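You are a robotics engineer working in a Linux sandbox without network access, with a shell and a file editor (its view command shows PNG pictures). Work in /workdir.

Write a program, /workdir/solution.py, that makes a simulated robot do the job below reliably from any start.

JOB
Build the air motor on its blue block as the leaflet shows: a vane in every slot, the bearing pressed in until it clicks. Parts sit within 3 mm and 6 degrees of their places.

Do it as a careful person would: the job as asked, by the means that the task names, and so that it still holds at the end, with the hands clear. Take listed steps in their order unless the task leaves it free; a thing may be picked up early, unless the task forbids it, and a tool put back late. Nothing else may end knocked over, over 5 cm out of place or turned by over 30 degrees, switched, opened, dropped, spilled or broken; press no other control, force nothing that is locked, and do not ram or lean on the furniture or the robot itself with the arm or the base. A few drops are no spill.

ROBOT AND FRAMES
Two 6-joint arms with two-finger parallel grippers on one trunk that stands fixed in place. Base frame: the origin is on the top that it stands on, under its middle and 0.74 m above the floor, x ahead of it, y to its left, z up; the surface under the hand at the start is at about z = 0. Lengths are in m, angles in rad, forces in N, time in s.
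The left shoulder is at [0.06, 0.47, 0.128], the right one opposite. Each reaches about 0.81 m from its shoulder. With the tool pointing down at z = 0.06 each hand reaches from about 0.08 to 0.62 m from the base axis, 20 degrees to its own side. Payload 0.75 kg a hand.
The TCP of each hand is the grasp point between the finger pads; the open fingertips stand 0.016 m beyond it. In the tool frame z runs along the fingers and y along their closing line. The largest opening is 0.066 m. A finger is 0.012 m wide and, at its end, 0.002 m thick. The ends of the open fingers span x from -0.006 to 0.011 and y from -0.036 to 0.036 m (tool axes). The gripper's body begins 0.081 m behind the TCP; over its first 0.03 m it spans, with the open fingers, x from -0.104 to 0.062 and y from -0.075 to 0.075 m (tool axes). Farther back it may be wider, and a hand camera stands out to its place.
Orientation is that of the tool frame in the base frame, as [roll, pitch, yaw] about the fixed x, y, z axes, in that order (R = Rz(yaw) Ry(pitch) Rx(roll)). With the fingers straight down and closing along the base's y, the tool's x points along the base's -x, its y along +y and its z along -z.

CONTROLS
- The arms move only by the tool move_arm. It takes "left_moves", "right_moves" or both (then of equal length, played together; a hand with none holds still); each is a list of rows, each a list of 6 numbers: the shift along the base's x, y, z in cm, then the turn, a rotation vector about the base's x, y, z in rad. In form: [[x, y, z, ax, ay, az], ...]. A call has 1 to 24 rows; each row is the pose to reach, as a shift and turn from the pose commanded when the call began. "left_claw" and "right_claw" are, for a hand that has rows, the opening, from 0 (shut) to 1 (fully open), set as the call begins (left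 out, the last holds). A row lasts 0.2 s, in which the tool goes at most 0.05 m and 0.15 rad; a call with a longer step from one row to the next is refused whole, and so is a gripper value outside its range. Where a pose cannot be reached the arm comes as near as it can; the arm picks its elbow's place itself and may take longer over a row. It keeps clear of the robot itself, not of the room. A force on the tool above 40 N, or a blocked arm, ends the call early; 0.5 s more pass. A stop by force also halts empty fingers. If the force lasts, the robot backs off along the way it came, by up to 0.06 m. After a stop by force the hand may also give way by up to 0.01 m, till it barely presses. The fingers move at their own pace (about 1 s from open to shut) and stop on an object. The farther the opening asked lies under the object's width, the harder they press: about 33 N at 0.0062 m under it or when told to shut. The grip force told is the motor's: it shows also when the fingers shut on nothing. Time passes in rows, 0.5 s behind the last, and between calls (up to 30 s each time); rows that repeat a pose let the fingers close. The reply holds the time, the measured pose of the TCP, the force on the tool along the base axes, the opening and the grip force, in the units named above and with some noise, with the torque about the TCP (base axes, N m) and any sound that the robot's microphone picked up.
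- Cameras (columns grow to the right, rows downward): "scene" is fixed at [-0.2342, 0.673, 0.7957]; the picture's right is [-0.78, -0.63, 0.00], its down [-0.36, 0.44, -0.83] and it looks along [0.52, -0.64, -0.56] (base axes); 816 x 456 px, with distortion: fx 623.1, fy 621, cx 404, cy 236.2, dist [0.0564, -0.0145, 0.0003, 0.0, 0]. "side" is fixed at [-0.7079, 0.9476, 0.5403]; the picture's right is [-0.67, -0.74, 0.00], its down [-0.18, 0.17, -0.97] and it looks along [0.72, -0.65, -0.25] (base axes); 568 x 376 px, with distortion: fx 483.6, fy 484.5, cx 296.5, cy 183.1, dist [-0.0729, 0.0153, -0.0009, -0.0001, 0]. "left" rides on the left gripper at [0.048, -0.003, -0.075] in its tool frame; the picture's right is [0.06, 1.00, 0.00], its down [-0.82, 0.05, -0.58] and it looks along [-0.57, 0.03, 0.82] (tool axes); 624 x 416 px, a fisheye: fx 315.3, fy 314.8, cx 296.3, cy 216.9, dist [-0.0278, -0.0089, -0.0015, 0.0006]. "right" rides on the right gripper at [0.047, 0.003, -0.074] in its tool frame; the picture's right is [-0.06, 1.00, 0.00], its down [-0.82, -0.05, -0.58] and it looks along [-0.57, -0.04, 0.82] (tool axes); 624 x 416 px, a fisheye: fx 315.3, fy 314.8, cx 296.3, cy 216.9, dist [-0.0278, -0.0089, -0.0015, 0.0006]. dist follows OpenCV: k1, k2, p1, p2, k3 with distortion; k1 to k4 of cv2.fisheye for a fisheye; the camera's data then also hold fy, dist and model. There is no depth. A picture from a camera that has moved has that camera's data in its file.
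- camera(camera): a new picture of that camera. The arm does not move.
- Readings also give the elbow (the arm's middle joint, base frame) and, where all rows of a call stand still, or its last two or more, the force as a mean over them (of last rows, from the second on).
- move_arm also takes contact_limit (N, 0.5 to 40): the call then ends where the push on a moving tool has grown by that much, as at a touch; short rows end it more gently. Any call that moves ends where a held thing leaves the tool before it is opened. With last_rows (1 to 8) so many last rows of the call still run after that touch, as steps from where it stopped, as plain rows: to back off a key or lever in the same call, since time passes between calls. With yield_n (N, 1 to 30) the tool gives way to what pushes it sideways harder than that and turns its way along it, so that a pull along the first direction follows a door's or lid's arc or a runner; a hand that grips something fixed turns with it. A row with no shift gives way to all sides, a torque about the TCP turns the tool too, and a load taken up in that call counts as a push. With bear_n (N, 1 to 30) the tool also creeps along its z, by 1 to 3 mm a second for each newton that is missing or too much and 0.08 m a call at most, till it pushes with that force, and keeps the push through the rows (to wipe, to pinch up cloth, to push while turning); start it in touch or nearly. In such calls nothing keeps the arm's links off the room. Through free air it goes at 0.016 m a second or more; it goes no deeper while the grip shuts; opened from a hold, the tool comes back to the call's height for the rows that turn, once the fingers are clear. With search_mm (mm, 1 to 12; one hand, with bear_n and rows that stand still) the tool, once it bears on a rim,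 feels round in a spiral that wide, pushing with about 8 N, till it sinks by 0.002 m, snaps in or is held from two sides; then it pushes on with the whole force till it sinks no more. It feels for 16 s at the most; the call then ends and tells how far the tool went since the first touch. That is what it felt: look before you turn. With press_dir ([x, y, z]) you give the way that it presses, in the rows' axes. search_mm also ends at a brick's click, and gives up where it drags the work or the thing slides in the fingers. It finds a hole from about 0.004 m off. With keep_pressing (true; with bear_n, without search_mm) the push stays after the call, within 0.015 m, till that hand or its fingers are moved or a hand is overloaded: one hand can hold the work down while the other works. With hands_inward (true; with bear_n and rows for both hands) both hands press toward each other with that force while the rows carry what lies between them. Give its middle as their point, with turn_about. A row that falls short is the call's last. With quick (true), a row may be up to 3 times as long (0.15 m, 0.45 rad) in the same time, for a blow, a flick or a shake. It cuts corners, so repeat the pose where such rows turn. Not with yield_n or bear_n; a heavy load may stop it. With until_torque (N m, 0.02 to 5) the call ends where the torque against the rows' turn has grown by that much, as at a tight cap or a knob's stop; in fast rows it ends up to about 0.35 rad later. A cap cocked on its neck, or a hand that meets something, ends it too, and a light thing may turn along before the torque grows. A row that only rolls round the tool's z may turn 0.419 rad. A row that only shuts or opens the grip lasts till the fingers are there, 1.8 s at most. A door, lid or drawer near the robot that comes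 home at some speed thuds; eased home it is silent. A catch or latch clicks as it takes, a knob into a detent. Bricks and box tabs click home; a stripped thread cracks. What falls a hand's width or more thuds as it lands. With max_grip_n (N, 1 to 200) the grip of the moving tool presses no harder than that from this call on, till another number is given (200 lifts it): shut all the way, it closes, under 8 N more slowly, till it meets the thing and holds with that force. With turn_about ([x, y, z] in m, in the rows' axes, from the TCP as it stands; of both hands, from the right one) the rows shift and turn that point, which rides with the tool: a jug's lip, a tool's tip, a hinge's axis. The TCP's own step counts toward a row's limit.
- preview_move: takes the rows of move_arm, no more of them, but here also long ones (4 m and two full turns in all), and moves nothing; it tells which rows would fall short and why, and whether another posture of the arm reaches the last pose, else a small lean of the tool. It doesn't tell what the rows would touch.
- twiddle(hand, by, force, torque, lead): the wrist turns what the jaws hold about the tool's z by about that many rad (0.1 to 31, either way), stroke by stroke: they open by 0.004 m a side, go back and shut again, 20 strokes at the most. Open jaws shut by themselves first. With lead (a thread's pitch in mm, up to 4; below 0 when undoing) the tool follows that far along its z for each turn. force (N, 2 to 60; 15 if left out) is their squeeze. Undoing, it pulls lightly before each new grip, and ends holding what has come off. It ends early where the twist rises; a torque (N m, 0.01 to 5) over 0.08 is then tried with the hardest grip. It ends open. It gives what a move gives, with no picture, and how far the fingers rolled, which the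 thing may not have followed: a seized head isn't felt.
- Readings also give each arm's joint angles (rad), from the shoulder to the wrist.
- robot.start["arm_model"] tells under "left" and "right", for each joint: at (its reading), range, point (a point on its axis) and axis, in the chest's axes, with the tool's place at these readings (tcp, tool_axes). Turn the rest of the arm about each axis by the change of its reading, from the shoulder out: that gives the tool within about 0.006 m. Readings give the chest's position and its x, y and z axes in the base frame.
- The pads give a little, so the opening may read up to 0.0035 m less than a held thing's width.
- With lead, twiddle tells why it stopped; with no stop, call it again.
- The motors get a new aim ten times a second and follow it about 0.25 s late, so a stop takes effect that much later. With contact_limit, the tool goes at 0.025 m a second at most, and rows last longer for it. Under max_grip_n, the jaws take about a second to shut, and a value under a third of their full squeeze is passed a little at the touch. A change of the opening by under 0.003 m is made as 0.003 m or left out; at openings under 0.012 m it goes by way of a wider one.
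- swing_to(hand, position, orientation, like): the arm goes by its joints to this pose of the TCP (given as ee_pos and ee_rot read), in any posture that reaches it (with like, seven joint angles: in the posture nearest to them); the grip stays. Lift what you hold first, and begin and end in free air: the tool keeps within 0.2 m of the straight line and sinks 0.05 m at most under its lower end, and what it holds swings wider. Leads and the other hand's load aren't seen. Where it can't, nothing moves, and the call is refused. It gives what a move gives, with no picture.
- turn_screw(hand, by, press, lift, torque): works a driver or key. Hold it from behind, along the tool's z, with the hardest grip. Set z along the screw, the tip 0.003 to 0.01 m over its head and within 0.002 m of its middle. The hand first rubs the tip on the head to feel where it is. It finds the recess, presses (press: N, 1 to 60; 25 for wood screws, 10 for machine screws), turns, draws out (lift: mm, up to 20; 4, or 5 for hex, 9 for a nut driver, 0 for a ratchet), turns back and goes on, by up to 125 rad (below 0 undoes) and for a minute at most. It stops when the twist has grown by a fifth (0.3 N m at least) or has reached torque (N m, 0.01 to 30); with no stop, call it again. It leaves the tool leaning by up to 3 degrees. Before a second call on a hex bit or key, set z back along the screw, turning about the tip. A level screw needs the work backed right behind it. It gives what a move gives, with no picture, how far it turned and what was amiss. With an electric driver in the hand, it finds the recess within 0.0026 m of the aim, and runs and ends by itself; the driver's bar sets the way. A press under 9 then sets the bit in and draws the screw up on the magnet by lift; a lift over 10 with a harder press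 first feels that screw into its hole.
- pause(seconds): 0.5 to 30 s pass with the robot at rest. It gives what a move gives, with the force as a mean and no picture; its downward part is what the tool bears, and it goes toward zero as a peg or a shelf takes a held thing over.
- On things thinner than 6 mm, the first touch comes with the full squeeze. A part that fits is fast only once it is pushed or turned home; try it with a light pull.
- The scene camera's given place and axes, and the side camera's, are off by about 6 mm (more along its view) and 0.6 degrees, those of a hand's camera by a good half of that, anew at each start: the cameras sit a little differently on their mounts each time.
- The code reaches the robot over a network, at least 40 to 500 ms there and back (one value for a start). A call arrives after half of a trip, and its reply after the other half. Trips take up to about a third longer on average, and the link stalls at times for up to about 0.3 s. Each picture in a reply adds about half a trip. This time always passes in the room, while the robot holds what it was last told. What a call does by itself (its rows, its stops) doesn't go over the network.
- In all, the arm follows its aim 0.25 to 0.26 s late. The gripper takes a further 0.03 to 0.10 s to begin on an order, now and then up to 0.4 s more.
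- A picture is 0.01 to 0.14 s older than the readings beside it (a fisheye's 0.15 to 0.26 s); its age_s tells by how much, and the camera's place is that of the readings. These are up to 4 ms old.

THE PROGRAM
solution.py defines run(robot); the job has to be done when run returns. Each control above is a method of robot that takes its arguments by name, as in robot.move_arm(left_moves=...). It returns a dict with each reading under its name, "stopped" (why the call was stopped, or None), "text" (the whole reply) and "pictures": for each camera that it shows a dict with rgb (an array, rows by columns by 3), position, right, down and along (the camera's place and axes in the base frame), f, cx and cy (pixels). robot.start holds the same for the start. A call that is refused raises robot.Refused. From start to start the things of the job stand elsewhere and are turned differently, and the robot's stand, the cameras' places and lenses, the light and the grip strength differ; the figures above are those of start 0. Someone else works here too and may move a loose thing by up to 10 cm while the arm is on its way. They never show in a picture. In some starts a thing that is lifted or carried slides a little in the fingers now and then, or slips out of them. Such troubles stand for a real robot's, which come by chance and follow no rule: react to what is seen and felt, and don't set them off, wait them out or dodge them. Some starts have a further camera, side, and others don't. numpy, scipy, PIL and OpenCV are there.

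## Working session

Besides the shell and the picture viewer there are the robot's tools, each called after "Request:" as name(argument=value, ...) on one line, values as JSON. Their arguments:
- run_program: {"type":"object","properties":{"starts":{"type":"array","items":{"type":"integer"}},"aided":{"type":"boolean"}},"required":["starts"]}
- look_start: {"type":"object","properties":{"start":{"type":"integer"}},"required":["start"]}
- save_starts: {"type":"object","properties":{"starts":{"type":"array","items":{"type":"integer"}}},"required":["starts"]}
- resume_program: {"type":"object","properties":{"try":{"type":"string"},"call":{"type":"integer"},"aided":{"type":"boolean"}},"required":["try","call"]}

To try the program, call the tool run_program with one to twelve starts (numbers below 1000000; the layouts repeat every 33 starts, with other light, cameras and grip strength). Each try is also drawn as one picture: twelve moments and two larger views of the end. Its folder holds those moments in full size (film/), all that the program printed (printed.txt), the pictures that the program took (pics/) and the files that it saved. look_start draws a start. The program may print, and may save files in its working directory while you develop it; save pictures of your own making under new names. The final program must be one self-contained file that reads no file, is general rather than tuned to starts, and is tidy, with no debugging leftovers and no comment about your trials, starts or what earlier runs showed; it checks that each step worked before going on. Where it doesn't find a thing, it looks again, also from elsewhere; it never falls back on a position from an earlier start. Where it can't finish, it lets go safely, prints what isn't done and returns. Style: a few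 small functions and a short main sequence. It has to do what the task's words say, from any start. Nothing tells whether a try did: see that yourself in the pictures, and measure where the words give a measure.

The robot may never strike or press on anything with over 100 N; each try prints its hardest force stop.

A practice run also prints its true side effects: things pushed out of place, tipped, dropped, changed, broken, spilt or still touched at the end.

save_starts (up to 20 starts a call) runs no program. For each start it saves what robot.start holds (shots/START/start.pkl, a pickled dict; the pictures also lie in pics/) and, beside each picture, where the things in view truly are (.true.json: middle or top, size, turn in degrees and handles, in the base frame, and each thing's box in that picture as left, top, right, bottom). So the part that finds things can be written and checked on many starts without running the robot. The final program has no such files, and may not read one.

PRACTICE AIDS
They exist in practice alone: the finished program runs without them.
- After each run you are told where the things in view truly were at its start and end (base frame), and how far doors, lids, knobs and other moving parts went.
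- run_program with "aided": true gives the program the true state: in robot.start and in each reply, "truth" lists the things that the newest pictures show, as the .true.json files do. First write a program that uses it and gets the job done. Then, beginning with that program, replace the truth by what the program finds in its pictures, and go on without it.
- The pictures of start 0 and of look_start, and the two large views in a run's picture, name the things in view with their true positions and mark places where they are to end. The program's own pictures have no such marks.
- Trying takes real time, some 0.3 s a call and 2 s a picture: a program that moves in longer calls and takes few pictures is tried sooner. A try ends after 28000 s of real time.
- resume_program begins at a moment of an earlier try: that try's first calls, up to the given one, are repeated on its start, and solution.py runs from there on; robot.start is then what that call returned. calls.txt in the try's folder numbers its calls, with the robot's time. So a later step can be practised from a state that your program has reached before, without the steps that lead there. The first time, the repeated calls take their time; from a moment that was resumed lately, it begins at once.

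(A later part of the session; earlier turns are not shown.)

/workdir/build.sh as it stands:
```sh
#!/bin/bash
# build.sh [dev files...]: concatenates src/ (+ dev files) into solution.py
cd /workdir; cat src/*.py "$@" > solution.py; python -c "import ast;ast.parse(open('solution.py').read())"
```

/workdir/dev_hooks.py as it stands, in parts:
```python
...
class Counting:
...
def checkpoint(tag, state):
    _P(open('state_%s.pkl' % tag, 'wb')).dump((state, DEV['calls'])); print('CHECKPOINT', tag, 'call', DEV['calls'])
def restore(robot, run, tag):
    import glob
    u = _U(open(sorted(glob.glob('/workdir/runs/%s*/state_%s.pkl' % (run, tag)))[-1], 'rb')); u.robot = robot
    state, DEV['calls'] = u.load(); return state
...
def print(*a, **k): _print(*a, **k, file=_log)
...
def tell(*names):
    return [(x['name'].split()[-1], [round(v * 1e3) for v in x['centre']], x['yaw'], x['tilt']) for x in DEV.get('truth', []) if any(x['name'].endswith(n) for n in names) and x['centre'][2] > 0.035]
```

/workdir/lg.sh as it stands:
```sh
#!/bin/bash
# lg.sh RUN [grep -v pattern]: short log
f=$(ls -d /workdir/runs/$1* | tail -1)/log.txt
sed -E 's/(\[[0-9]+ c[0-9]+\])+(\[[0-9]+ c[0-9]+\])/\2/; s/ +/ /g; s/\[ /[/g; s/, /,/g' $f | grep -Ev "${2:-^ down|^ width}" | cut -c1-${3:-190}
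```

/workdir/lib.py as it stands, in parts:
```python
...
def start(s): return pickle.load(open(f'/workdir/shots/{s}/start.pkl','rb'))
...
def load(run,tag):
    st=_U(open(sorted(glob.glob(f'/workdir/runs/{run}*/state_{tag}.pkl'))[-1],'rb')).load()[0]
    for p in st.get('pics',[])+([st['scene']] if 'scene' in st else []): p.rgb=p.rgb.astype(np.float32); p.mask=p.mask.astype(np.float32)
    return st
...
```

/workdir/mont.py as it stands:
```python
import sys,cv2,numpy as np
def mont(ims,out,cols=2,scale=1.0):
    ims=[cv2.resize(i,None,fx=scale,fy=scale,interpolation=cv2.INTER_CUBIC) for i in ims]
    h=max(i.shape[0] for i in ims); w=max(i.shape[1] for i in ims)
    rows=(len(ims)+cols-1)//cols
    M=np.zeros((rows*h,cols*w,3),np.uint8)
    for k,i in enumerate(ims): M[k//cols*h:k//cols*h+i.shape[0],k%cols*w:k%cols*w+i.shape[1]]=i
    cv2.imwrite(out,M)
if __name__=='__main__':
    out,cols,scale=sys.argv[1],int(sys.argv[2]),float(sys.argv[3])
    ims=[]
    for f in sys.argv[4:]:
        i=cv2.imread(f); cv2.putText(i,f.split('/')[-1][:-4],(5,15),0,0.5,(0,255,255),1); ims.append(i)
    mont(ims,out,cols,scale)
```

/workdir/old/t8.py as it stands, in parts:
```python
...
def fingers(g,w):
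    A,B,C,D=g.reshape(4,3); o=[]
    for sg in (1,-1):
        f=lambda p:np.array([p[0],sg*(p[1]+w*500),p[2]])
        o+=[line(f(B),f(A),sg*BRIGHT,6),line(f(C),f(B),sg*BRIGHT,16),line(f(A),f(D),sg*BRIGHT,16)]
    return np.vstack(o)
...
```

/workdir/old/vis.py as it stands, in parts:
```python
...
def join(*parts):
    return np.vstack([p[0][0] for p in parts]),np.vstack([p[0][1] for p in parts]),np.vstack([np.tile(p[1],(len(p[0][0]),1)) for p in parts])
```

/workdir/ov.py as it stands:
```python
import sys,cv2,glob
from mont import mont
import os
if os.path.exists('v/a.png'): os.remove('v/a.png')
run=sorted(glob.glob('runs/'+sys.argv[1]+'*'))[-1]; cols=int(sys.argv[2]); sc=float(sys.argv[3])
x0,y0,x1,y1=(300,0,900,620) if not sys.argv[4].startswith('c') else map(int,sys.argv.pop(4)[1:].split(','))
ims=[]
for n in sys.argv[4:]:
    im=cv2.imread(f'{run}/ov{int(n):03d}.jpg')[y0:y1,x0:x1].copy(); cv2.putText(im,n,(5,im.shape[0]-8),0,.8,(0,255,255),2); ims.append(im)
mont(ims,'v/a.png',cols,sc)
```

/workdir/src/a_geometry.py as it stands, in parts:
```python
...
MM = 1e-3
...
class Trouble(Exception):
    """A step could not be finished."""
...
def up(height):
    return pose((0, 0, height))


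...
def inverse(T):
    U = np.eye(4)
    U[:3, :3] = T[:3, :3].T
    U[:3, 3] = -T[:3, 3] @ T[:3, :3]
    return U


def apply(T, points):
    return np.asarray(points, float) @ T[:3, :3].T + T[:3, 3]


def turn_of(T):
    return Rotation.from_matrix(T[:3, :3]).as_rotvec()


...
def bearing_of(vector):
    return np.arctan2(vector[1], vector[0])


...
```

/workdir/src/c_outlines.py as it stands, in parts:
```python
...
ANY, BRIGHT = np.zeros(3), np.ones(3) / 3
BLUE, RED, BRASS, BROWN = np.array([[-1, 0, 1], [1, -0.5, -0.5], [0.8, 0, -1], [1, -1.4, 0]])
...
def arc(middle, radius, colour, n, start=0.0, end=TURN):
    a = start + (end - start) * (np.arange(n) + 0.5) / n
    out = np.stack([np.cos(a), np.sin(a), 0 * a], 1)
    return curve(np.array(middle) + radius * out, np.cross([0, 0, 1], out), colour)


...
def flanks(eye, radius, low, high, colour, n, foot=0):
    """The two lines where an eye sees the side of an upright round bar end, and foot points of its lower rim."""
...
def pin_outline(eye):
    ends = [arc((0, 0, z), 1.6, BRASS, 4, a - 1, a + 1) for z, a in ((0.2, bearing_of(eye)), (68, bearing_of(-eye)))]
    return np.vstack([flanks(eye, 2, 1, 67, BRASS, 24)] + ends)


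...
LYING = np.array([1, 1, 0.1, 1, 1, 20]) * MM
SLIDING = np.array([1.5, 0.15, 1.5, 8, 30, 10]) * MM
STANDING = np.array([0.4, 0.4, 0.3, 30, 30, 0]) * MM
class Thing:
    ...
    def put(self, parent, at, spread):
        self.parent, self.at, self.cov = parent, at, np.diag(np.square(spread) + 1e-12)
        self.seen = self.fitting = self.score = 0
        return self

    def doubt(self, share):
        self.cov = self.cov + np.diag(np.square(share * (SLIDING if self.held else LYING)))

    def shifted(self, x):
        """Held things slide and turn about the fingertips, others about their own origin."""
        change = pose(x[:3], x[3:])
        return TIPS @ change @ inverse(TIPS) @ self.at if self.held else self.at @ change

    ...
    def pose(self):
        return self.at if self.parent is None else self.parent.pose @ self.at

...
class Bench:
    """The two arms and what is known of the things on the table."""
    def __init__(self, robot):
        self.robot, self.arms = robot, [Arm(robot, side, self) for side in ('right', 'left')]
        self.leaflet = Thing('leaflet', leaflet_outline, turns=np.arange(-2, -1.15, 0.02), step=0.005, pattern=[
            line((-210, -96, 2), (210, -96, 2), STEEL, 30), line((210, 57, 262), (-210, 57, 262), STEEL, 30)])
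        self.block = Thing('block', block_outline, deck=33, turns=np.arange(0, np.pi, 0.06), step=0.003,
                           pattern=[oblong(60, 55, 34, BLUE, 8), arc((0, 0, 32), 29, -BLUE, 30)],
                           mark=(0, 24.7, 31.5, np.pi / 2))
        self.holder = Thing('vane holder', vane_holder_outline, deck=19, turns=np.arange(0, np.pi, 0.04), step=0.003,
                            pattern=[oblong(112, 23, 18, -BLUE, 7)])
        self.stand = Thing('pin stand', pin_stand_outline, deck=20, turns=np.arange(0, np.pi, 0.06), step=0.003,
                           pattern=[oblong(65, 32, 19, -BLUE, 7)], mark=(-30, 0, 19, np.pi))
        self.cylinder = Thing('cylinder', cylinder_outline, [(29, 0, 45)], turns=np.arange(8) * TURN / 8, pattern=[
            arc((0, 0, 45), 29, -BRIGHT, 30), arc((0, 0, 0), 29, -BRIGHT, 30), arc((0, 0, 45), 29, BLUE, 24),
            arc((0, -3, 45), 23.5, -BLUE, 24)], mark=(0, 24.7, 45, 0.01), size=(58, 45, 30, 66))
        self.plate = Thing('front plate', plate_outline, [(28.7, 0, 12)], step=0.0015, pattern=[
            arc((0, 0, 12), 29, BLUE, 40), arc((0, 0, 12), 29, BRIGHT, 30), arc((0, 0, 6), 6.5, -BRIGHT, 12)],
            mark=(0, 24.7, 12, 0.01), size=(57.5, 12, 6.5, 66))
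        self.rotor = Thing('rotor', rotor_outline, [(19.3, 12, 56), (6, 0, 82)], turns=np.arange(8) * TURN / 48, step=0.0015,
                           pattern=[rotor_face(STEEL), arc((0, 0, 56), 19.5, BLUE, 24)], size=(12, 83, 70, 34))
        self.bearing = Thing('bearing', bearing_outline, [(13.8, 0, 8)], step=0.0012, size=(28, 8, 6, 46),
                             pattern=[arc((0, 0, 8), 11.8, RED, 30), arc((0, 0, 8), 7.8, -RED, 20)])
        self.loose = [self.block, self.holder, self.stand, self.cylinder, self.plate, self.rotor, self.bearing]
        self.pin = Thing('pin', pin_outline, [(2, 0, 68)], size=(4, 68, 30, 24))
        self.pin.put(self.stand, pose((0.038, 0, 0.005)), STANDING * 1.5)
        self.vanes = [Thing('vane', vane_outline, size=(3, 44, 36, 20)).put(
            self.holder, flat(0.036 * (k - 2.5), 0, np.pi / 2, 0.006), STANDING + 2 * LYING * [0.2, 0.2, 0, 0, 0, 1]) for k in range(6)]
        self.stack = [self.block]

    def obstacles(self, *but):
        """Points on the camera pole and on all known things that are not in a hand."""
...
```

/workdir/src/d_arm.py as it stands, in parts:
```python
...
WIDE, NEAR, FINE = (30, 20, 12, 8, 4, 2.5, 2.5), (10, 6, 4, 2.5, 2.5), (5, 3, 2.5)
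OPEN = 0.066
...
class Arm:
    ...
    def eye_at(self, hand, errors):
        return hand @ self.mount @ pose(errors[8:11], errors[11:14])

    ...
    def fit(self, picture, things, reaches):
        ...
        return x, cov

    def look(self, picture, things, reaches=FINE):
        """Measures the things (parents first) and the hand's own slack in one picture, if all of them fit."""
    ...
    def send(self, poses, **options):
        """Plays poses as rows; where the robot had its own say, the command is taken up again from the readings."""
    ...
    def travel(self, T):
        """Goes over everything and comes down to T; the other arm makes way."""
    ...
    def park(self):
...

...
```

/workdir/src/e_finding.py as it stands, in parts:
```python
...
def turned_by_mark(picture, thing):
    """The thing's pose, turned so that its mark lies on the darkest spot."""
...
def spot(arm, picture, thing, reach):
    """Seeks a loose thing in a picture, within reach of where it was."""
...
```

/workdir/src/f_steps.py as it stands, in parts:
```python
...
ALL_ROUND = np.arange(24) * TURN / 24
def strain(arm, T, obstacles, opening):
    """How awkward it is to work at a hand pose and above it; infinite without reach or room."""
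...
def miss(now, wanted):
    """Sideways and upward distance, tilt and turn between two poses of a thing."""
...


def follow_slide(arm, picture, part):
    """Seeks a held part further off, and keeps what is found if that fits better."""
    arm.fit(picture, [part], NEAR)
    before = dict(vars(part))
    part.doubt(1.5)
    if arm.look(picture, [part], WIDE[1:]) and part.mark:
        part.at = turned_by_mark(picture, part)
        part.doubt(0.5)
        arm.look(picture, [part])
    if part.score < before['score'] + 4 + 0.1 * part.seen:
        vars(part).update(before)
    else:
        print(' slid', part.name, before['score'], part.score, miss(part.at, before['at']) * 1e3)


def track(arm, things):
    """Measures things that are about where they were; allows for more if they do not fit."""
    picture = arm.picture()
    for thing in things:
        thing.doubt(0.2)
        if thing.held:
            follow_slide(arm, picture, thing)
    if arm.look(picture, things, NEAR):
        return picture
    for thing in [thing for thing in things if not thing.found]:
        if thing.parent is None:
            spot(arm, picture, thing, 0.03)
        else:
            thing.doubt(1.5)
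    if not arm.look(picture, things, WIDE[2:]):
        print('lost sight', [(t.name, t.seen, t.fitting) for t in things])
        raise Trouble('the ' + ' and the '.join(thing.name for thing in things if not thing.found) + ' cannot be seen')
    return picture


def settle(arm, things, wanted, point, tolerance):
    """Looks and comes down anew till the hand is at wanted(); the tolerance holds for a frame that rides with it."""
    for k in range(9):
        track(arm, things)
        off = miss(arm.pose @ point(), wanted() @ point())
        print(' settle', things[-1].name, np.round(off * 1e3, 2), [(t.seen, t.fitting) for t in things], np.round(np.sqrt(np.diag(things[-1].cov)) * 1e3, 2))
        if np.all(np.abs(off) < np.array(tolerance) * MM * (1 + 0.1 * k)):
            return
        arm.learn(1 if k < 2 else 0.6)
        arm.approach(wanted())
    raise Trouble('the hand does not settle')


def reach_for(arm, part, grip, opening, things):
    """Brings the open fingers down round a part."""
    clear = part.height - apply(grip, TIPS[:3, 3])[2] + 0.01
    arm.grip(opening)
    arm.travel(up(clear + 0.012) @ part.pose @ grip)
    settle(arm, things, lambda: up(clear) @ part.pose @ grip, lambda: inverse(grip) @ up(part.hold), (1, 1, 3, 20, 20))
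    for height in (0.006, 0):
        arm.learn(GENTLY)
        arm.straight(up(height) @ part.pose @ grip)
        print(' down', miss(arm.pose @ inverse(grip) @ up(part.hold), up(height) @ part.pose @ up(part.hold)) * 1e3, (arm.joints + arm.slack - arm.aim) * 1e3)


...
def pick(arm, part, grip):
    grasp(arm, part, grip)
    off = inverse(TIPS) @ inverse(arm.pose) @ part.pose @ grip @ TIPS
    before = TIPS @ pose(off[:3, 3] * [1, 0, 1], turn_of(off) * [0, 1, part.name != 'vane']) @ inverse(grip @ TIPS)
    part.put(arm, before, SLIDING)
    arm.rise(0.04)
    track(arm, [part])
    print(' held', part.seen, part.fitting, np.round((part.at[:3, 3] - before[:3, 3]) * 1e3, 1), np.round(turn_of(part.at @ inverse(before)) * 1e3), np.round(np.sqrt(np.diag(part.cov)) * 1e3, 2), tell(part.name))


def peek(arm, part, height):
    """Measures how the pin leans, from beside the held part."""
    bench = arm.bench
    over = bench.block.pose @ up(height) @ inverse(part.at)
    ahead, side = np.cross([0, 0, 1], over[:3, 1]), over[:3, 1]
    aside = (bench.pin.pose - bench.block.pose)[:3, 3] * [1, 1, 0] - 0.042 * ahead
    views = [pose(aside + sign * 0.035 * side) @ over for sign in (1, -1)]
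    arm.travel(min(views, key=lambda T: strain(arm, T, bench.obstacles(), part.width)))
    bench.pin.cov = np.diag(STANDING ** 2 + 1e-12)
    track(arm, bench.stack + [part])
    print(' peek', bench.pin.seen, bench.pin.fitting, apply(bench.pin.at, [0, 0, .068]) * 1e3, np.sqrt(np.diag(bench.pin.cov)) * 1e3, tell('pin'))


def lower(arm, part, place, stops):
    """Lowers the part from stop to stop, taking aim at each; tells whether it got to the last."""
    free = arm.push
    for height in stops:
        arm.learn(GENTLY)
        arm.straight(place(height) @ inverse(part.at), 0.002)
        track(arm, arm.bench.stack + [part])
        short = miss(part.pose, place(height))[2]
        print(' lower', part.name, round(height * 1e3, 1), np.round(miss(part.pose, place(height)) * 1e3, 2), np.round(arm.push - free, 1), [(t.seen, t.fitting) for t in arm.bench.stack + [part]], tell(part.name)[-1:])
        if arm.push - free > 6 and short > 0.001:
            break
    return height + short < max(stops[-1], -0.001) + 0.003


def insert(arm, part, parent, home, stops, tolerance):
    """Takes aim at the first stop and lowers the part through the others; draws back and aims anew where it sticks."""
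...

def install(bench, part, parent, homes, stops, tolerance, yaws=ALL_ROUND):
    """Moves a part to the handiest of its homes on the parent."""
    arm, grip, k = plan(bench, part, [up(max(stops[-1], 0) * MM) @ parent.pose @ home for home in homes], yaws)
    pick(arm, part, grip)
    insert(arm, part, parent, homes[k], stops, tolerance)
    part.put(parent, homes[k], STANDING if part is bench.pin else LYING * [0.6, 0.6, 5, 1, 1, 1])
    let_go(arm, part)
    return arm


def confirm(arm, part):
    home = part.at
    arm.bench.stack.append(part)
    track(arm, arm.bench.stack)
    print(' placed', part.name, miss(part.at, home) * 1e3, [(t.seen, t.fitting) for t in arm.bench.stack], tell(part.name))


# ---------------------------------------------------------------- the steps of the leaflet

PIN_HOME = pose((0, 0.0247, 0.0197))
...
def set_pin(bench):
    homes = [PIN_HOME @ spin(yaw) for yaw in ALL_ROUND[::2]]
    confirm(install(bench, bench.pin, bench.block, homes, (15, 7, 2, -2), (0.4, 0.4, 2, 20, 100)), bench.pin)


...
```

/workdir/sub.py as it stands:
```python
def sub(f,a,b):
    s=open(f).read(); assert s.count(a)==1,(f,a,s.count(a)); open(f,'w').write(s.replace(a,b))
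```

Request:
resume_program(try="027_start0", call=69, aided=true)

```text
start 0: the program ran to its end; ended at 420 s after 117 calls; force stops 0; side effects: motor pin is still touched; picture: runs/028_start0/film.png
truly, at the start (base frame, m): motor bench block middle [0.304, -0.149, 0.017], turned 176.0 degrees; motor cylinder middle [0.36, -0.007, 0.023], turned 37.0 degrees; dowel pin middle [0.164, 0.082, 0.039], turned -120.0 degrees; motor rotor middle [0.117, -0.018, 0.042], turned -88.0 degrees; rotor vane middle [0.266, -0.291, 0.028], turned 23.0 degrees; rotor vane middle [0.279, -0.324, 0.028], turned 23.0 degrees; rotor vane middle [0.293, -0.357, 0.028], turned 23.0 degrees; rotor vane middle [0.307, -0.391, 0.028], turned 23.0 degrees; rotor vane middle [0.321, -0.424, 0.028], turned 23.0 degrees; rotor vane middle [0.335, -0.457, 0.028], turned 23.0 degrees; front end plate middle [0.127, -0.32, 0.006], turned 47.0 degrees; ball bearing middle [0.512, -0.399, 0.004], turned 157.0 degrees; vane holder middle [0.3, -0.374, 0.009], turned -67.0 degrees; fuse stand middle [0.275, 0.74, 0.007], turned 0.0 degrees; air motor leaflet middle [0.565, -0.068, 0.133], turned -88.0 degrees
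truly, at the end (base frame, m): motor bench block middle [0.304, -0.149, 0.017], turned 176.0 degrees; motor cylinder middle [0.36, -0.007, 0.023], turned 37.0 degrees; dowel pin middle [0.288, -0.197, 0.059], turned -135.0 degrees; motor rotor middle [0.117, -0.018, 0.042], turned -88.0 degrees; rotor vane middle [0.266, -0.291, 0.028], turned 23.0 degrees; rotor vane middle [0.279, -0.324, 0.028], turned 23.0 degrees; rotor vane middle [0.293, -0.357, 0.028], turned 23.0 degrees; rotor vane middle [0.307, -0.391, 0.028], turned 23.0 degrees; rotor vane middle [0.321, -0.424, 0.028], turned 23.0 degrees; rotor vane middle [0.335, -0.457, 0.028], turned 23.0 degrees; front end plate middle [0.127, -0.32, 0.006], turned 47.0 degrees; ball bearing middle [0.512, -0.399, 0.004], turned 157.0 degrees; vane holder middle [0.3, -0.374, 0.009], turned -67.0 degrees; air motor leaflet middle [0.565, -0.068, 0.133], turned -88.0 degrees; rotor holder middle [0.183, 0.116, 0.01], turned -120.0 degrees; fuse stand middle [0.275, 0.74, 0.007], turned 0.0 degrees
```

```bash
cd /workdir; ./lg.sh 028 '^ down|^ width' 200
```

```text
plan pin right 0.12 lean 0.15 [1.36 0.71 1.11 0.06 1.18 -0.16] [0.83 0.15 1.97 0.15 0.91 -0.69]
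[1 c73] settle pin [1.24 1.69 8.32 44.44 3.32] [(63,59),(42,34)] [0.57 0.32 0.45 6.2 10.31 4. ]
[2 c75] settle pin [0.81 -0.6 -1.5 11.61 -5.25] [(59,55),(42,39)] [0.59 0.3 0.45 5.32 9.96 5.66]
 slid pin 14 27 [-3.25 -1.85 1.84 33.22 -0.69]
 held 33 30 [-4. -0.1 -1.1] [-3. -31. 2.] [0.84 0.1 1.07 3.14 13.6 13.96] [('pin',[164,84,77],-119.0,1)]
[3 c84] settle pin [-1.24 0.17 14.11 1.88 1.3 ] [(94,93),(33,30)] [0.76 0.1 0.95 2.96 12.64 13.48]
[4 c86] settle pin [-0.17 -1.44 -0.35 6.12 3.7 ] [(86,77),(32,31)] [0.7 0.09 0.88 2.84 11.81 13.47]
[5 c88] settle pin [0.62 1.07 -0.07 2.01 -6.1 ] [(82,74),(32,28)] [0.68 0.09 0.82 2.8 12.09 13.51]
[6 c90] settle pin [1.21 1.82 -0.43 3.6 0.7 ] [(81,73),(33,29)] [0.66 0.09 0.78 2.72 12.05 13.59]
[7 c92] settle pin [-0.33 -0.69 0.17 5.24 0.38] [(86,76),(32,31)] [0.6 0.09 0.75 2.63 10.37 13.7 ]
[8 c94] lower pin 7.0 [-1.05 -0.55 0.05 7.28 1.51] 0.3 [(80,65),(26,26)] [('pin',[302,-174,61],-123.0,1)]
[9 c96] B [-1.73 -0.44 5.21 9.83 0.4 ] [0.7,1.5,10.7] [('pin',[302,-174,60],-123.0,2)] None 275.2
[10 c99] settle pin [1.82 0.31 -3.58 12.21 -3.21] [(76,65),(28,26)] [0.63 0.09 0.68 2.84 12.82 14.05]
[11 c101] settle pin [2.64 1.24 -0.66 25.5 4.7 ] [(80,71),(33,31)] [0.54 0.09 0.67 2.8 9.67 14.14]
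[12 c103] settle pin [-0.21 0.11 0.21 6.35 0.3 ] [(88,78),(33,27)] [0.56 0.09 0.66 2.81 10.64 14.28]
 slid pin 21 30 [-0.81 -0.24 0.2 17.59 -1.28]
[13 c105] lower pin 7.0 [-1.17 -0.47 0.09 20.81 2.2 ] 1.0 [(81,66),(26,26)] [('pin',[302,-175,61],-123.0,2)]
[14 c107] C [-2.26 -0.57 -4.3 36.5 15.35] [-1.8,-1.5,8.2] [('pin',[302,-174,50],-124.0,2)] None 303.6
 slid pin 12 29 [0.72 -0.01 0.12 18.92 0.83]
[15 c110] settle pin [3.92 0.67 -1.24 44.23 -10.14] [(77,69),(32,30)] [0.86 0.15 1.06 4.1 14.89 24.84]
 slid pin 13 29 [-0.64 -0.4 1.24 36.93 -0.75]
[16 c112] settle pin [0.27 -0. -0.93 47.16 -1.19] [(84,70),(34,32)] [0.9 0.14 1.01 4.14 17.13 18.41]
 slid pin 0 30 [-0.91 -0.22 0.26 40.22 -1.35]
[17 c114] settle pin [-1.88 0.33 -1.3 52.26 -7.77] [(84,70),(36,33)] [0.93 0.15 0.94 4.4 19.32 15.41]
 slid pin 14 30 [-1.22 -0.36 0.19 16.35 -3.6 ]
[18 c116] settle pin [-0.93 -0.36 -1.41 21.75 -6.34] [(81,66),(38,33)] [0.99 0.18 0.91 5.01 21.17 16.3 ]
 slid pin 18 32 [0.85 0.45 -0.41 59.37 4.26]
[19 c118] settle pin [2.49 0.39 -2.35 79.91 10.69] [(71,57),(35,34)] [1.04 0.21 0.83 5.91 25. 17.3 ]
[20 c120] settle pin [1.5 1.87 -1.65 13.11 -0.9 ] [(75,59),(39,33)] [0.97 0.2 0.73 5.8 23.08 16.22]
[21 c122] settle pin [0.48 0.33 -0.33 5.92 -1.43] [(85,67),(39,37)] [0.88 0.2 0.66 5.74 20.86 15.9 ]
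 slid pin 27 35 [-0.15 -0.11 0.6 9.58 -1. ]
[22 c124] lower pin 7.0 [-2.94 -0.92 6.52 5.94 -5.21] 12.1 [(88,66),(39,37)] [('pin',[302,-178,67],-129.0,15)]
[23 c126] D [-3.87 -1.35 13.15 12.78 1.66] [1.9,2.4,9.4] [('pin',[302,-178,67],-129.0,16)] None 327.9
[24 c129] settle pin [6.53 3.38 -3.7 40. -5.37] [(58,50),(35,35)] [0.92 0.24 0.63 6.96 22.79 18.38]
[25 c131] settle pin [2.66 1.28 -4.18 21.65 1.28] [(70,56),(35,33)] [0.9 0.24 0.61 6.97 22.42 17.98]
[26 c133] settle pin [0.87 0.22 -3.02 5.76 4.53] [(77,58),(35,32)] [0.89 0.25 0.59 7.01 22.35 17.69]
[27 c135] settle pin [-0.04 -1.47 -1.56 13.17 4.05] [(84,65),(39,33)] [0.88 0.25 0.59 7.04 22.25 17.44]
[28 c137] settle pin [-0.49 -0.01 -0.59 4.63 -1.03] [(89,64),(39,33)] [0.88 0.25 0.58 7.06 22.17 17.09]
[29 c139] lower pin 7.0 [-1.89 -0.11 3.68 0.84 -5.71] 10.0 [(82,64),(35,35)] [('pin',[302,-181,65],-134.0,26)]
[30 c141] A [-3.51 -0.37 9.78 1.78 -18.5 ] [-1.0,1.4,18.0] [('pin',[303,-179,65],-135.0,28)] None 344.6
 slid pin 19 31 [-0.41 -0.04 -1. 28.93 -0.91]
[31 c143] A [-5.66 -1.05 7.83 37.81 -20.44] [-3.4,0.8,20.1] [('pin',[303,-177,64],-136.0,31)] None 346.0
 slid pin 17 30 [-0.28 -0.03 -1.3 28.96 -1.88]
[32 c145] A [-8.38 -1.85 4.7 75.46 -25.42] [-2.3,3.6,20.3] [('pin',[304,-174,61],-140.0,39)] None 347.1
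 slid pin 11 22 [-0.54 -0.28 -2.4 18.02 0.79]
[33 c147] A [-10.74 -2.38 -0.54 101.42 -22.65] [0.6,7.9,17.5] [('pin',[304,-172,58],-144.0,48)] None 348.3
 slid pin 8 16 [0.31 0.2 -2.49 24.83 3.65]
[34 c150] settle pin [11.92 5.53 -14.38 82.53 4.33] [(52,47),(32,25)] [1.66 0.39 0.63 10.33 42.75 17.33]
[35 c152] settle pin [-0.39 -0.78 0.98 6.79 5.61] [(103,77),(40,28)] [1.58 0.38 0.6 10.11 40.24 16.83]
[36 c154] settle pin [0.49 0.94 0.63 7.76 -0.89] [(101,75),(41,30)] [1.51 0.38 0.6 10.03 38.37 16.47]
[37 c156] settle pin [0.55 -1.89 0.3 3.87 -0.91] [(101,74),(41,29)] [1.46 0.38 0.6 9.98 36.93 16.15]
[38 c158] settle pin [0.05 0.12 0.55 3.1 4.02] [(103,77),(41,30)] [1.41 0.38 0.61 9.96 35.79 15.93]
[39 c160] lower pin 7.0 [0.04 1.02 -1.11 11.58 2.5 ] 0.1 [(82,61),(34,29)] [('pin',[302,-187,66],-140.0,44)]
[40 c162] B [-0.45 0.89 -6.78 8.13 -7.34] [-0.4,0.4,5.3] [('pin',[302,-187,54],-140.0,44)] None 368.7
[41 c165] settle pin [12.47 4.18 -10.54 57.51 16.93] [(51,48),(33,25)] [1.31 0.39 0.67 10.09 33.64 15.46]
[42 c167] settle pin [0.72 -1.03 -0.06 4.62 -0.49] [(103,77),(41,29)] [1.29 0.39 0.69 10.08 33.22 15.38]
[43 c169] settle pin [-0.48 0.02 0.28 5.89 2.14] [(102,78),(40,28)] [1.27 0.39 0.7 10.09 32.8 15.29]
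[44 c171] lower pin 7.0 [0.61 2. -2.14 11.63 -7.02] -1.0 [(80,57),(33,27)] [('pin',[302,-190,64],-139.0,43)]
[45 c173] C [-1.3 3.66 -6.5 19.2 -31.69] [6.8,-4.9,15.4] [('pin',[303,-189,54],-141.0,42)] None 399.5
[46 c176] settle pin [15.9 -6.33 -15.48 74.55 57.85] [(50,46),(33,28)] [1.22 0.39 0.76 10.27 32.2 15.12]
[47 c178] settle pin [1.29 -0.13 0.04 2.55 -2.41] [(104,81),(41,29)] [1.2 0.39 0.78 10.28 32.15 15.1 ]
[48 c180] settle pin [0.31 -0.11 0.29 6.25 -0.19] [(104,79),(41,29)] [1.19 0.39 0.8 10.3 32.06 15.05]
[49 c182] lower pin 7.0 [0.53 0.9 -1.08 11.24 -2.13] -0.7 [(84,62),(33,29)] [('pin',[301,-189,66],-139.0,42)]
[50 c184] D [-1.22 0.76 -6.38 4.28 -8.77] [-1.0,0.6,5.5] [('pin',[302,-188,54],-139.0,42)] None 414.9
```

```bash
cd /workdir; python ov.py 028 4 0.75 c400,100,800,832 2 7 8 14 21 22 33 38
```

```text
(no output)
```

View /workdir/v/a.png

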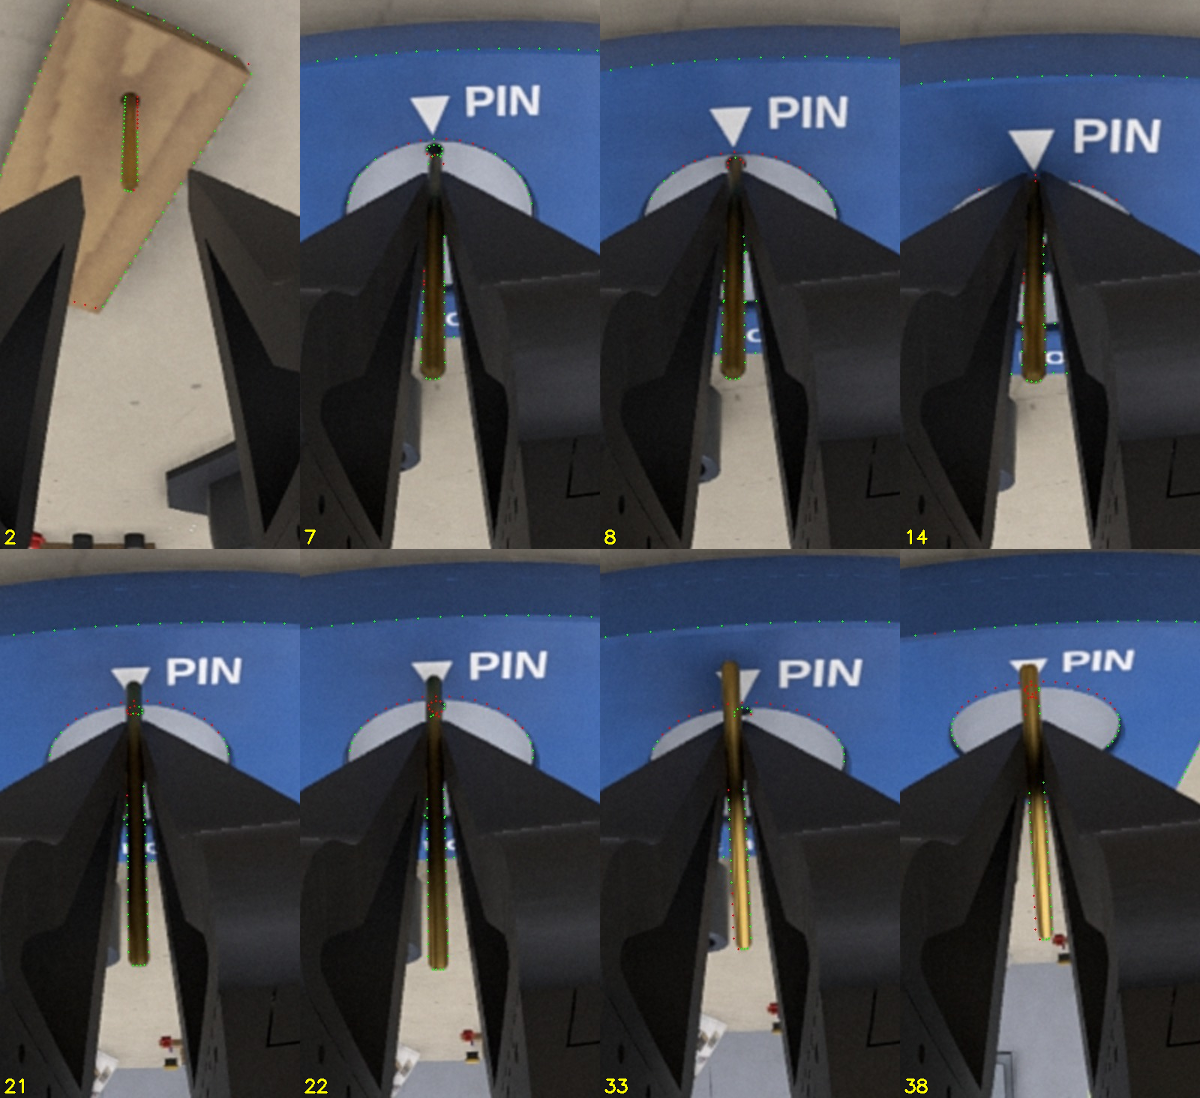

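```bash
cd /workdir
python - <<'E'
from sub import sub
sub('src/c_outlines.py','''    ends = [arc((0, 0, z), 1.6, BRASS, 4, a - 1, a + 1) for z, a in ((0.2, bearing_of(eye)), (68, bearing_of(-eye)))]
    return np.vstack([flanks(eye, 2, 1, 67, BRASS, 24)] + ends)
''','''    near, far = bearing_of(eye), bearing_of(-eye)
    return np.vstack([arc((0, 0, 0.2), 1.6, ANY, 7, near - 1, near + 1), flanks(eye, 2, 1, 20, ANY, 7),
                      arc((0, 0, 68), 1.6, BRASS, 7, far - 1, far + 1), flanks(eye, 2, 21, 67, BRASS, 17)])
''')
sub('src/c_outlines.py','SLIDING = np.array([1.5, 0.15, 1.5, 8, 30, 10]) * MM','SLIDING = np.array([1.2, 0.3, 2.5, 15, 70, 25]) * MM')
sub('src/c_outlines.py',"size=(4, 68, 30, 24)","size=(4, 68, 27, 24)")
s=open('src/f_steps.py').read()
a=s.index('def follow_slide'); b=s.index('def settle')
s=s[:a]+'''def follow_slide(arm, picture, part):
    """Seeks a held part further off, and keeps what is found if that fits clearly better."""
    arm.fit(picture, [part], NEAR)
    best = steady = dict(vars(part), score=part.score + 4 + 0.1 * part.seen)
    for swing in (0, 0.15, -0.15) if part.fitting < 0.92 * part.seen else ():
        vars(part).update(steady)
        part.at = part.shifted([0, 0, 0, 0, swing, 0])
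        part.doubt(1)
        if arm.look(picture, [part], WIDE[1:]) and part.mark:
            part.at = turned_by_mark(picture, part)
            part.doubt(0.5)
            arm.look(picture, [part])
        best = max(best, dict(vars(part)), key=lambda state: state['score'])
    vars(part).update(best)
    if best is not steady: print(' slid', part.name, round(steady['score']), part.score, miss(part.at, steady['at']) * 1e3, turn_of(part.at @ inverse(steady['at'])) * 1e3)


def track(arm, things):
    """Measures things that are about where they were; allows for more if they do not fit."""
    picture = arm.picture()
    for thing in things:
        thing.doubt(0.05 if thing.held else 0.2)
        if thing.held:
            follow_slide(arm, picture, thing)
    if arm.look(picture, things, NEAR):
        return picture
    for thing in [thing for thing in things if not thing.found]:
        if thing.parent is None:
            spot(arm, picture, thing, 0.03)
        else:
            thing.doubt(1)
    if not arm.look(picture, things, WIDE[2:]):
        print('lost sight', [(t.name, t.seen, t.fitting) for t in things])
        raise Trouble('the ' + ' and the '.join(thing.name for thing in things if not thing.found) + ' cannot be seen')
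    return picture


'''+s[b:]
a=s.index('def peek'); b=s.index('def lower')
s=s[:a]+'''def step_aside(arm, T, thing):
    """Goes to the height and turn of the hand pose T, where the camera sees a thing's top past the fingers."""
    top, eye = apply(thing.pose, [0, 0, thing.height]), arm.eye_at(T, arm.errors)[:3, 3]
    rays = [T[:3, :3] @ [-0.21, side, 1] for side in (0.4, -0.4)]
    views = [pose(top - eye - ray * (top - eye)[2] / ray[2]) @ T for ray in rays]
    arm.travel(min(views, key=lambda view: strain(arm, view, arm.bench.obstacles(), OPEN)))


def peek(arm, part, height):
    """Measures how the pin leans, from beside the held part."""
    bench = arm.bench
    step_aside(arm, bench.block.pose @ up(height) @ inverse(part.at), bench.pin)
    bench.pin.cov = np.diag(STANDING ** 2 + 1e-12)
    track(arm, bench.stack + [part])
    print(' peek', bench.pin.seen, bench.pin.fitting, apply(bench.pin.at, [0, 0, .068]) * 1e3, np.sqrt(np.diag(bench.pin.cov)) * 1e3, tell('pin'))


'''+s[b:]
open('src/f_steps.py','w').write(s)
sub('src/f_steps.py','''        print(' down', miss(arm.pose @ inverse(grip) @ up(part.hold), up(height) @ part.pose @ up(part.hold)) * 1e3, (arm.joints + arm.slack - arm.aim) * 1e3)
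''','''    track(arm, things)
    print(' round', miss(arm.pose @ inverse(grip) @ up(part.hold), part.pose @ up(part.hold)) * 1e3, [(t.seen, t.fitting) for t in things])
''')
sub('src/f_steps.py','''    part.put(arm, before, SLIDING)
''','''    part.put(arm, before, SLIDING * [0.5, 0.5, 0.2, 0.5, 0.3, 0.5])
''')
sub('src/f_steps.py','''def install(bench, part, parent, homes, stops, tolerance, yaws=ALL_ROUND):''','''def install(bench, part, parent, homes, stops, tolerance, yaws=ALL_ROUND):''')
sub('src/f_steps.py','''    insert(arm, part, parent, homes[k], stops, tolerance)
''','''    insert(arm, part, parent, homes[k], stops, tolerance)
    if part is bench.pin:
        arm.send([arm.command] * 10, bear_n=6, search_mm=2, press_dir=[0, 0, -1])
        print(' seated', miss(part.pose, parent.pose @ homes[k]) * 1e3, arm.reply['stopped'])
''')
sub('src/f_steps.py','''    home = part.at
    arm.bench.stack.append(part)
    track(arm, arm.bench.stack)
    print(' placed', part.name, miss(part.at, home) * 1e3, [(t.seen, t.fitting) for t in arm.bench.stack], tell(part.name))
''','''    home = part.at
    part.cov[2, 2] = 0.003 ** 2
    arm.bench.stack.append(part)
    for k in range(2):
        if k: step_aside(arm, arm.pose, part)
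        track(arm, arm.bench.stack)
        print(' placed', part.name, miss(part.at, home) * 1e3, np.sqrt(np.diag(part.cov)) * 1e3, [(t.seen, t.fitting) for t in arm.bench.stack], tell(part.name))
''')
sub('src/f_steps.py','(15, 7, 2, -2), (0.4, 0.4, 2, 20, 100)','(15, 6), (0.5, 0.5, 2, 20, 100)')
E
cat > dev_run3.py <<'E'
STEPS = [set_pin, set_cylinder, set_rotor] + [set_vane] * 6 + [set_plate, set_bearing, press_bearing]
def refresh(b):
    n = Bench.__new__(Bench); r = b.robot
    class R: start = r.start
    fresh = Bench(R)
    for t, f in zip([*b.loose, b.pin, *b.vanes], [*fresh.loose, fresh.pin, *fresh.vanes]):
        for k, v in vars(f).items():
            if k not in ('parent', 'at', 'cov'): setattr(t, k, v)
    return b
def run(robot):
    robot = Counting(robot)
    run, first = FROM
    b = refresh(restore(robot, run, 's%d' % first)['bench'])
    for k, step in enumerate(STEPS):
        if k >= first:
            checkpoint('s%d' % k, dict(bench=b))
            step(b)
    for arm in b.arms: arm.park()
E
cat > from.sh <<'E'
#!/bin/bash
# from.sh RUN STEP: build a resume from checkpoint sSTEP of RUN
cd /workdir; echo "FROM = ('$1', $2)" > dev_from.py; ./build.sh dev_hooks.py dev_from.py dev_run3.py; ls -d runs/$1*; grep -h "CHECKPOINT s$2 " runs/$1*/log.txt | sed 's/.*CHECK/CHECK/'
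E
chmod +x from.sh; ./from.sh 027 0
```

```text
runs/027_start0
CHECKPOINT s0 call 69
```

Request:
resume_program(try="027_start0", call=69, aided=true)

```text
start 0: the program crashed; ended at 226 s after 0 calls; force stops 0; side effects: none; picture: runs/029_start0/film.png
truly, at the start (base frame, m): motor bench block middle [0.304, -0.149, 0.017], turned 176.0 degrees; motor cylinder middle [0.36, -0.007, 0.023], turned 37.0 degrees; dowel pin middle [0.164, 0.082, 0.039], turned -120.0 degrees; motor rotor middle [0.117, -0.018, 0.042], turned -88.0 degrees; rotor vane middle [0.266, -0.291, 0.028], turned 23.0 degrees; rotor vane middle [0.279, -0.324, 0.028], turned 23.0 degrees; rotor vane middle [0.293, -0.357, 0.028], turned 23.0 degrees; rotor vane middle [0.307, -0.391, 0.028], turned 23.0 degrees; rotor vane middle [0.321, -0.424, 0.028], turned 23.0 degrees; rotor vane middle [0.335, -0.457, 0.028], turned 23.0 degrees; front end plate middle [0.127, -0.32, 0.006], turned 47.0 degrees; ball bearing middle [0.512, -0.399, 0.004], turned 157.0 degrees; vane holder middle [0.3, -0.374, 0.009], turned -67.0 degrees; fuse stand middle [0.275, 0.74, 0.007], turned 0.0 degrees; air motor leaflet middle [0.565, -0.068, 0.133], turned -88.0 degrees
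truly, at the end (base frame, m): motor bench block middle [0.304, -0.149, 0.017], turned 176.0 degrees; motor cylinder middle [0.36, -0.007, 0.023], turned 37.0 degrees; dowel pin middle [0.164, 0.082, 0.039], turned -120.0 degrees; motor rotor middle [0.117, -0.018, 0.042], turned -88.0 degrees; rotor vane middle [0.266, -0.291, 0.028], turned 23.0 degrees; rotor vane middle [0.279, -0.324, 0.028], turned 23.0 degrees; rotor vane middle [0.293, -0.357, 0.028], turned 23.0 degrees; rotor vane middle [0.307, -0.391, 0.028], turned 23.0 degrees; rotor vane middle [0.321, -0.424, 0.028], turned 23.0 degrees; rotor vane middle [0.335, -0.457, 0.028], turned 23.0 degrees; front end plate middle [0.127, -0.32, 0.006], turned 47.0 degrees; ball bearing middle [0.512, -0.399, 0.004], turned 157.0 degrees; vane holder middle [0.3, -0.374, 0.009], turned -67.0 degrees; air motor leaflet middle [0.565, -0.068, 0.133], turned -88.0 degrees; fuse stand middle [0.275, 0.74, 0.007], turned 0.0 degrees; handle pattern card middle [0.906, -0.26, 0.124], turned 90.0 degrees
Traceback (most recent call last):
  File "solution.py", line 1126, in run
    b = refresh(restore(robot, run, 's%d' % first)['bench'])
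  File "solution.py", line 1118, in refresh
    fresh = Bench(R)
  File "solution.py", line 401, in __init__
    self.robot, self.arms = robot, [Arm(robot, side, self) for side in ('right', 'left')]
                                    ~~~^^^^^^^^^^^^^^^^^^^
  File "solution.py", line 461, in __init__
    self.mount = inverse(self.reading) @ Picture(robot.start['pictures'][side]).eye
                                                 ~~~~~~~~~~~~~~~~~~~~~~~^^^^^^
KeyError: 'left'
```

```bash
cd /workdir; ./lg.sh 029 '^ width|settle' 200
```

```text
(no output)
```

```bash
cd /workdir; python - <<'E'
from sub import sub
sub('dev_run3.py',"""    n = Bench.__new__(Bench); r = b.robot
    class R: start = r.start
""","""    class R: start = pickle.load(open('/workdir/shots/0/start.pkl', 'rb'))
""")
E
./from.sh 027 0
```

```text
runs/027_start0
CHECKPOINT s0 call 69
```

Request:
resume_program(try="027_start0", call=69, aided=true)

```text
start 0: the program crashed; ended at 687 s after 280 calls; force stops 0; side effects: motor vane2 is still touched; picture: runs/030_start0/film.png
truly, at the start (base frame, m): motor bench block middle [0.304, -0.149, 0.017], turned 176.0 degrees; motor cylinder middle [0.36, -0.007, 0.023], turned 37.0 degrees; dowel pin middle [0.164, 0.082, 0.039], turned -120.0 degrees; motor rotor middle [0.117, -0.018, 0.042], turned -88.0 degrees; rotor vane middle [0.266, -0.291, 0.028], turned 23.0 degrees; rotor vane middle [0.279, -0.324, 0.028], turned 23.0 degrees; rotor vane middle [0.293, -0.357, 0.028], turned 23.0 degrees; rotor vane middle [0.307, -0.391, 0.028], turned 23.0 degrees; rotor vane middle [0.321, -0.424, 0.028], turned 23.0 degrees; rotor vane middle [0.335, -0.457, 0.028], turned 23.0 degrees; front end plate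 middle [0.127, -0.32, 0.006], turned 47.0 degrees; ball bearing middle [0.512, -0.399, 0.004], turned 157.0 degrees; vane holder middle [0.3, -0.374, 0.009], turned -67.0 degrees; fuse stand middle [0.275, 0.74, 0.007], turned 0.0 degrees; air motor leaflet middle [0.565, -0.068, 0.133], turned -88.0 degrees
truly, at the end (base frame, m): motor bench block middle [0.304, -0.149, 0.017], turned 176.0 degrees; motor cylinder middle [0.3, -0.152, 0.057], turned 176.0 degrees; dowel pin middle [0.299, -0.176, 0.053], turned -124.0 degrees; motor rotor middle [0.297, -0.151, 0.064], turned -126.0 degrees; rotor vane middle [0.268, -0.292, 0.028], turned 23.0 degrees; rotor vane middle [0.282, -0.325, 0.028], turned 23.0 degrees; rotor vane middle [0.301, -0.157, 0.101], turned -61.0 degrees; rotor vane middle [0.317, -0.153, 0.052], turned 171.0 degrees; rotor vane middle [0.292, -0.134, 0.052], turned -67.0 degrees; rotor vane middle [0.29, -0.162, 0.052], turned 52.0 degrees; front end plate middle [0.127, -0.32, 0.006], turned 47.0 degrees; ball bearing middle [0.512, -0.399, 0.004], turned 157.0 degrees; vane holder middle [0.303, -0.375, 0.009], turned -67.0 degrees; air motor leaflet middle [0.565, -0.068, 0.133], turned -88.0 degrees; rotor holder middle [0.183, 0.115, 0.01], turned -120.0 degrees; fuse stand middle [0.275, 0.74, 0.007], turned 0.0 degrees
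Traceback (most recent call last):
  File "solution.py", line 1129, in run
    step(b)
    ~~~~^^^
  File "solution.py", line 1025, in set_vane
    arm = install(bench, vane, bench.rotor, homes, (49, 41, 32), (0.7, 0.45, 2, 20, 20), (0, np.pi))
  File "solution.py", line 979, in install
    insert(arm, part, parent, homes[k], stops, tolerance)
    ~~~~~~^^^^^^^^^^^^^^^^^^^^^^^^^^^^^^^^^^^^^^^^^^^^^^^
  File "solution.py", line 950, in insert
    settle(arm, bench.stack + [part], lambda: place(stops[0]) @ inverse(part.at), lambda: part.at, tolerance)
    ~~~~~~^^^^^^^^^^^^^^^^^^^^^^^^^^^^^^^^^^^^^^^^^^^^^^^^^^^^^^^^^^^^^^^^^^^^^^^^^^^^^^^^^^^^^^^^^^^^^^^^^^^
  File "solution.py", line 861, in settle
    track(arm, things)
    ~~~~~^^^^^^^^^^^^^
  File "solution.py", line 854, in track
    raise Trouble('the ' + ' and the '.join(thing.name for thing in things if not thing.found) + ' cannot be seen')
<run_path>.Trouble: the cylinder cannot be seen
```

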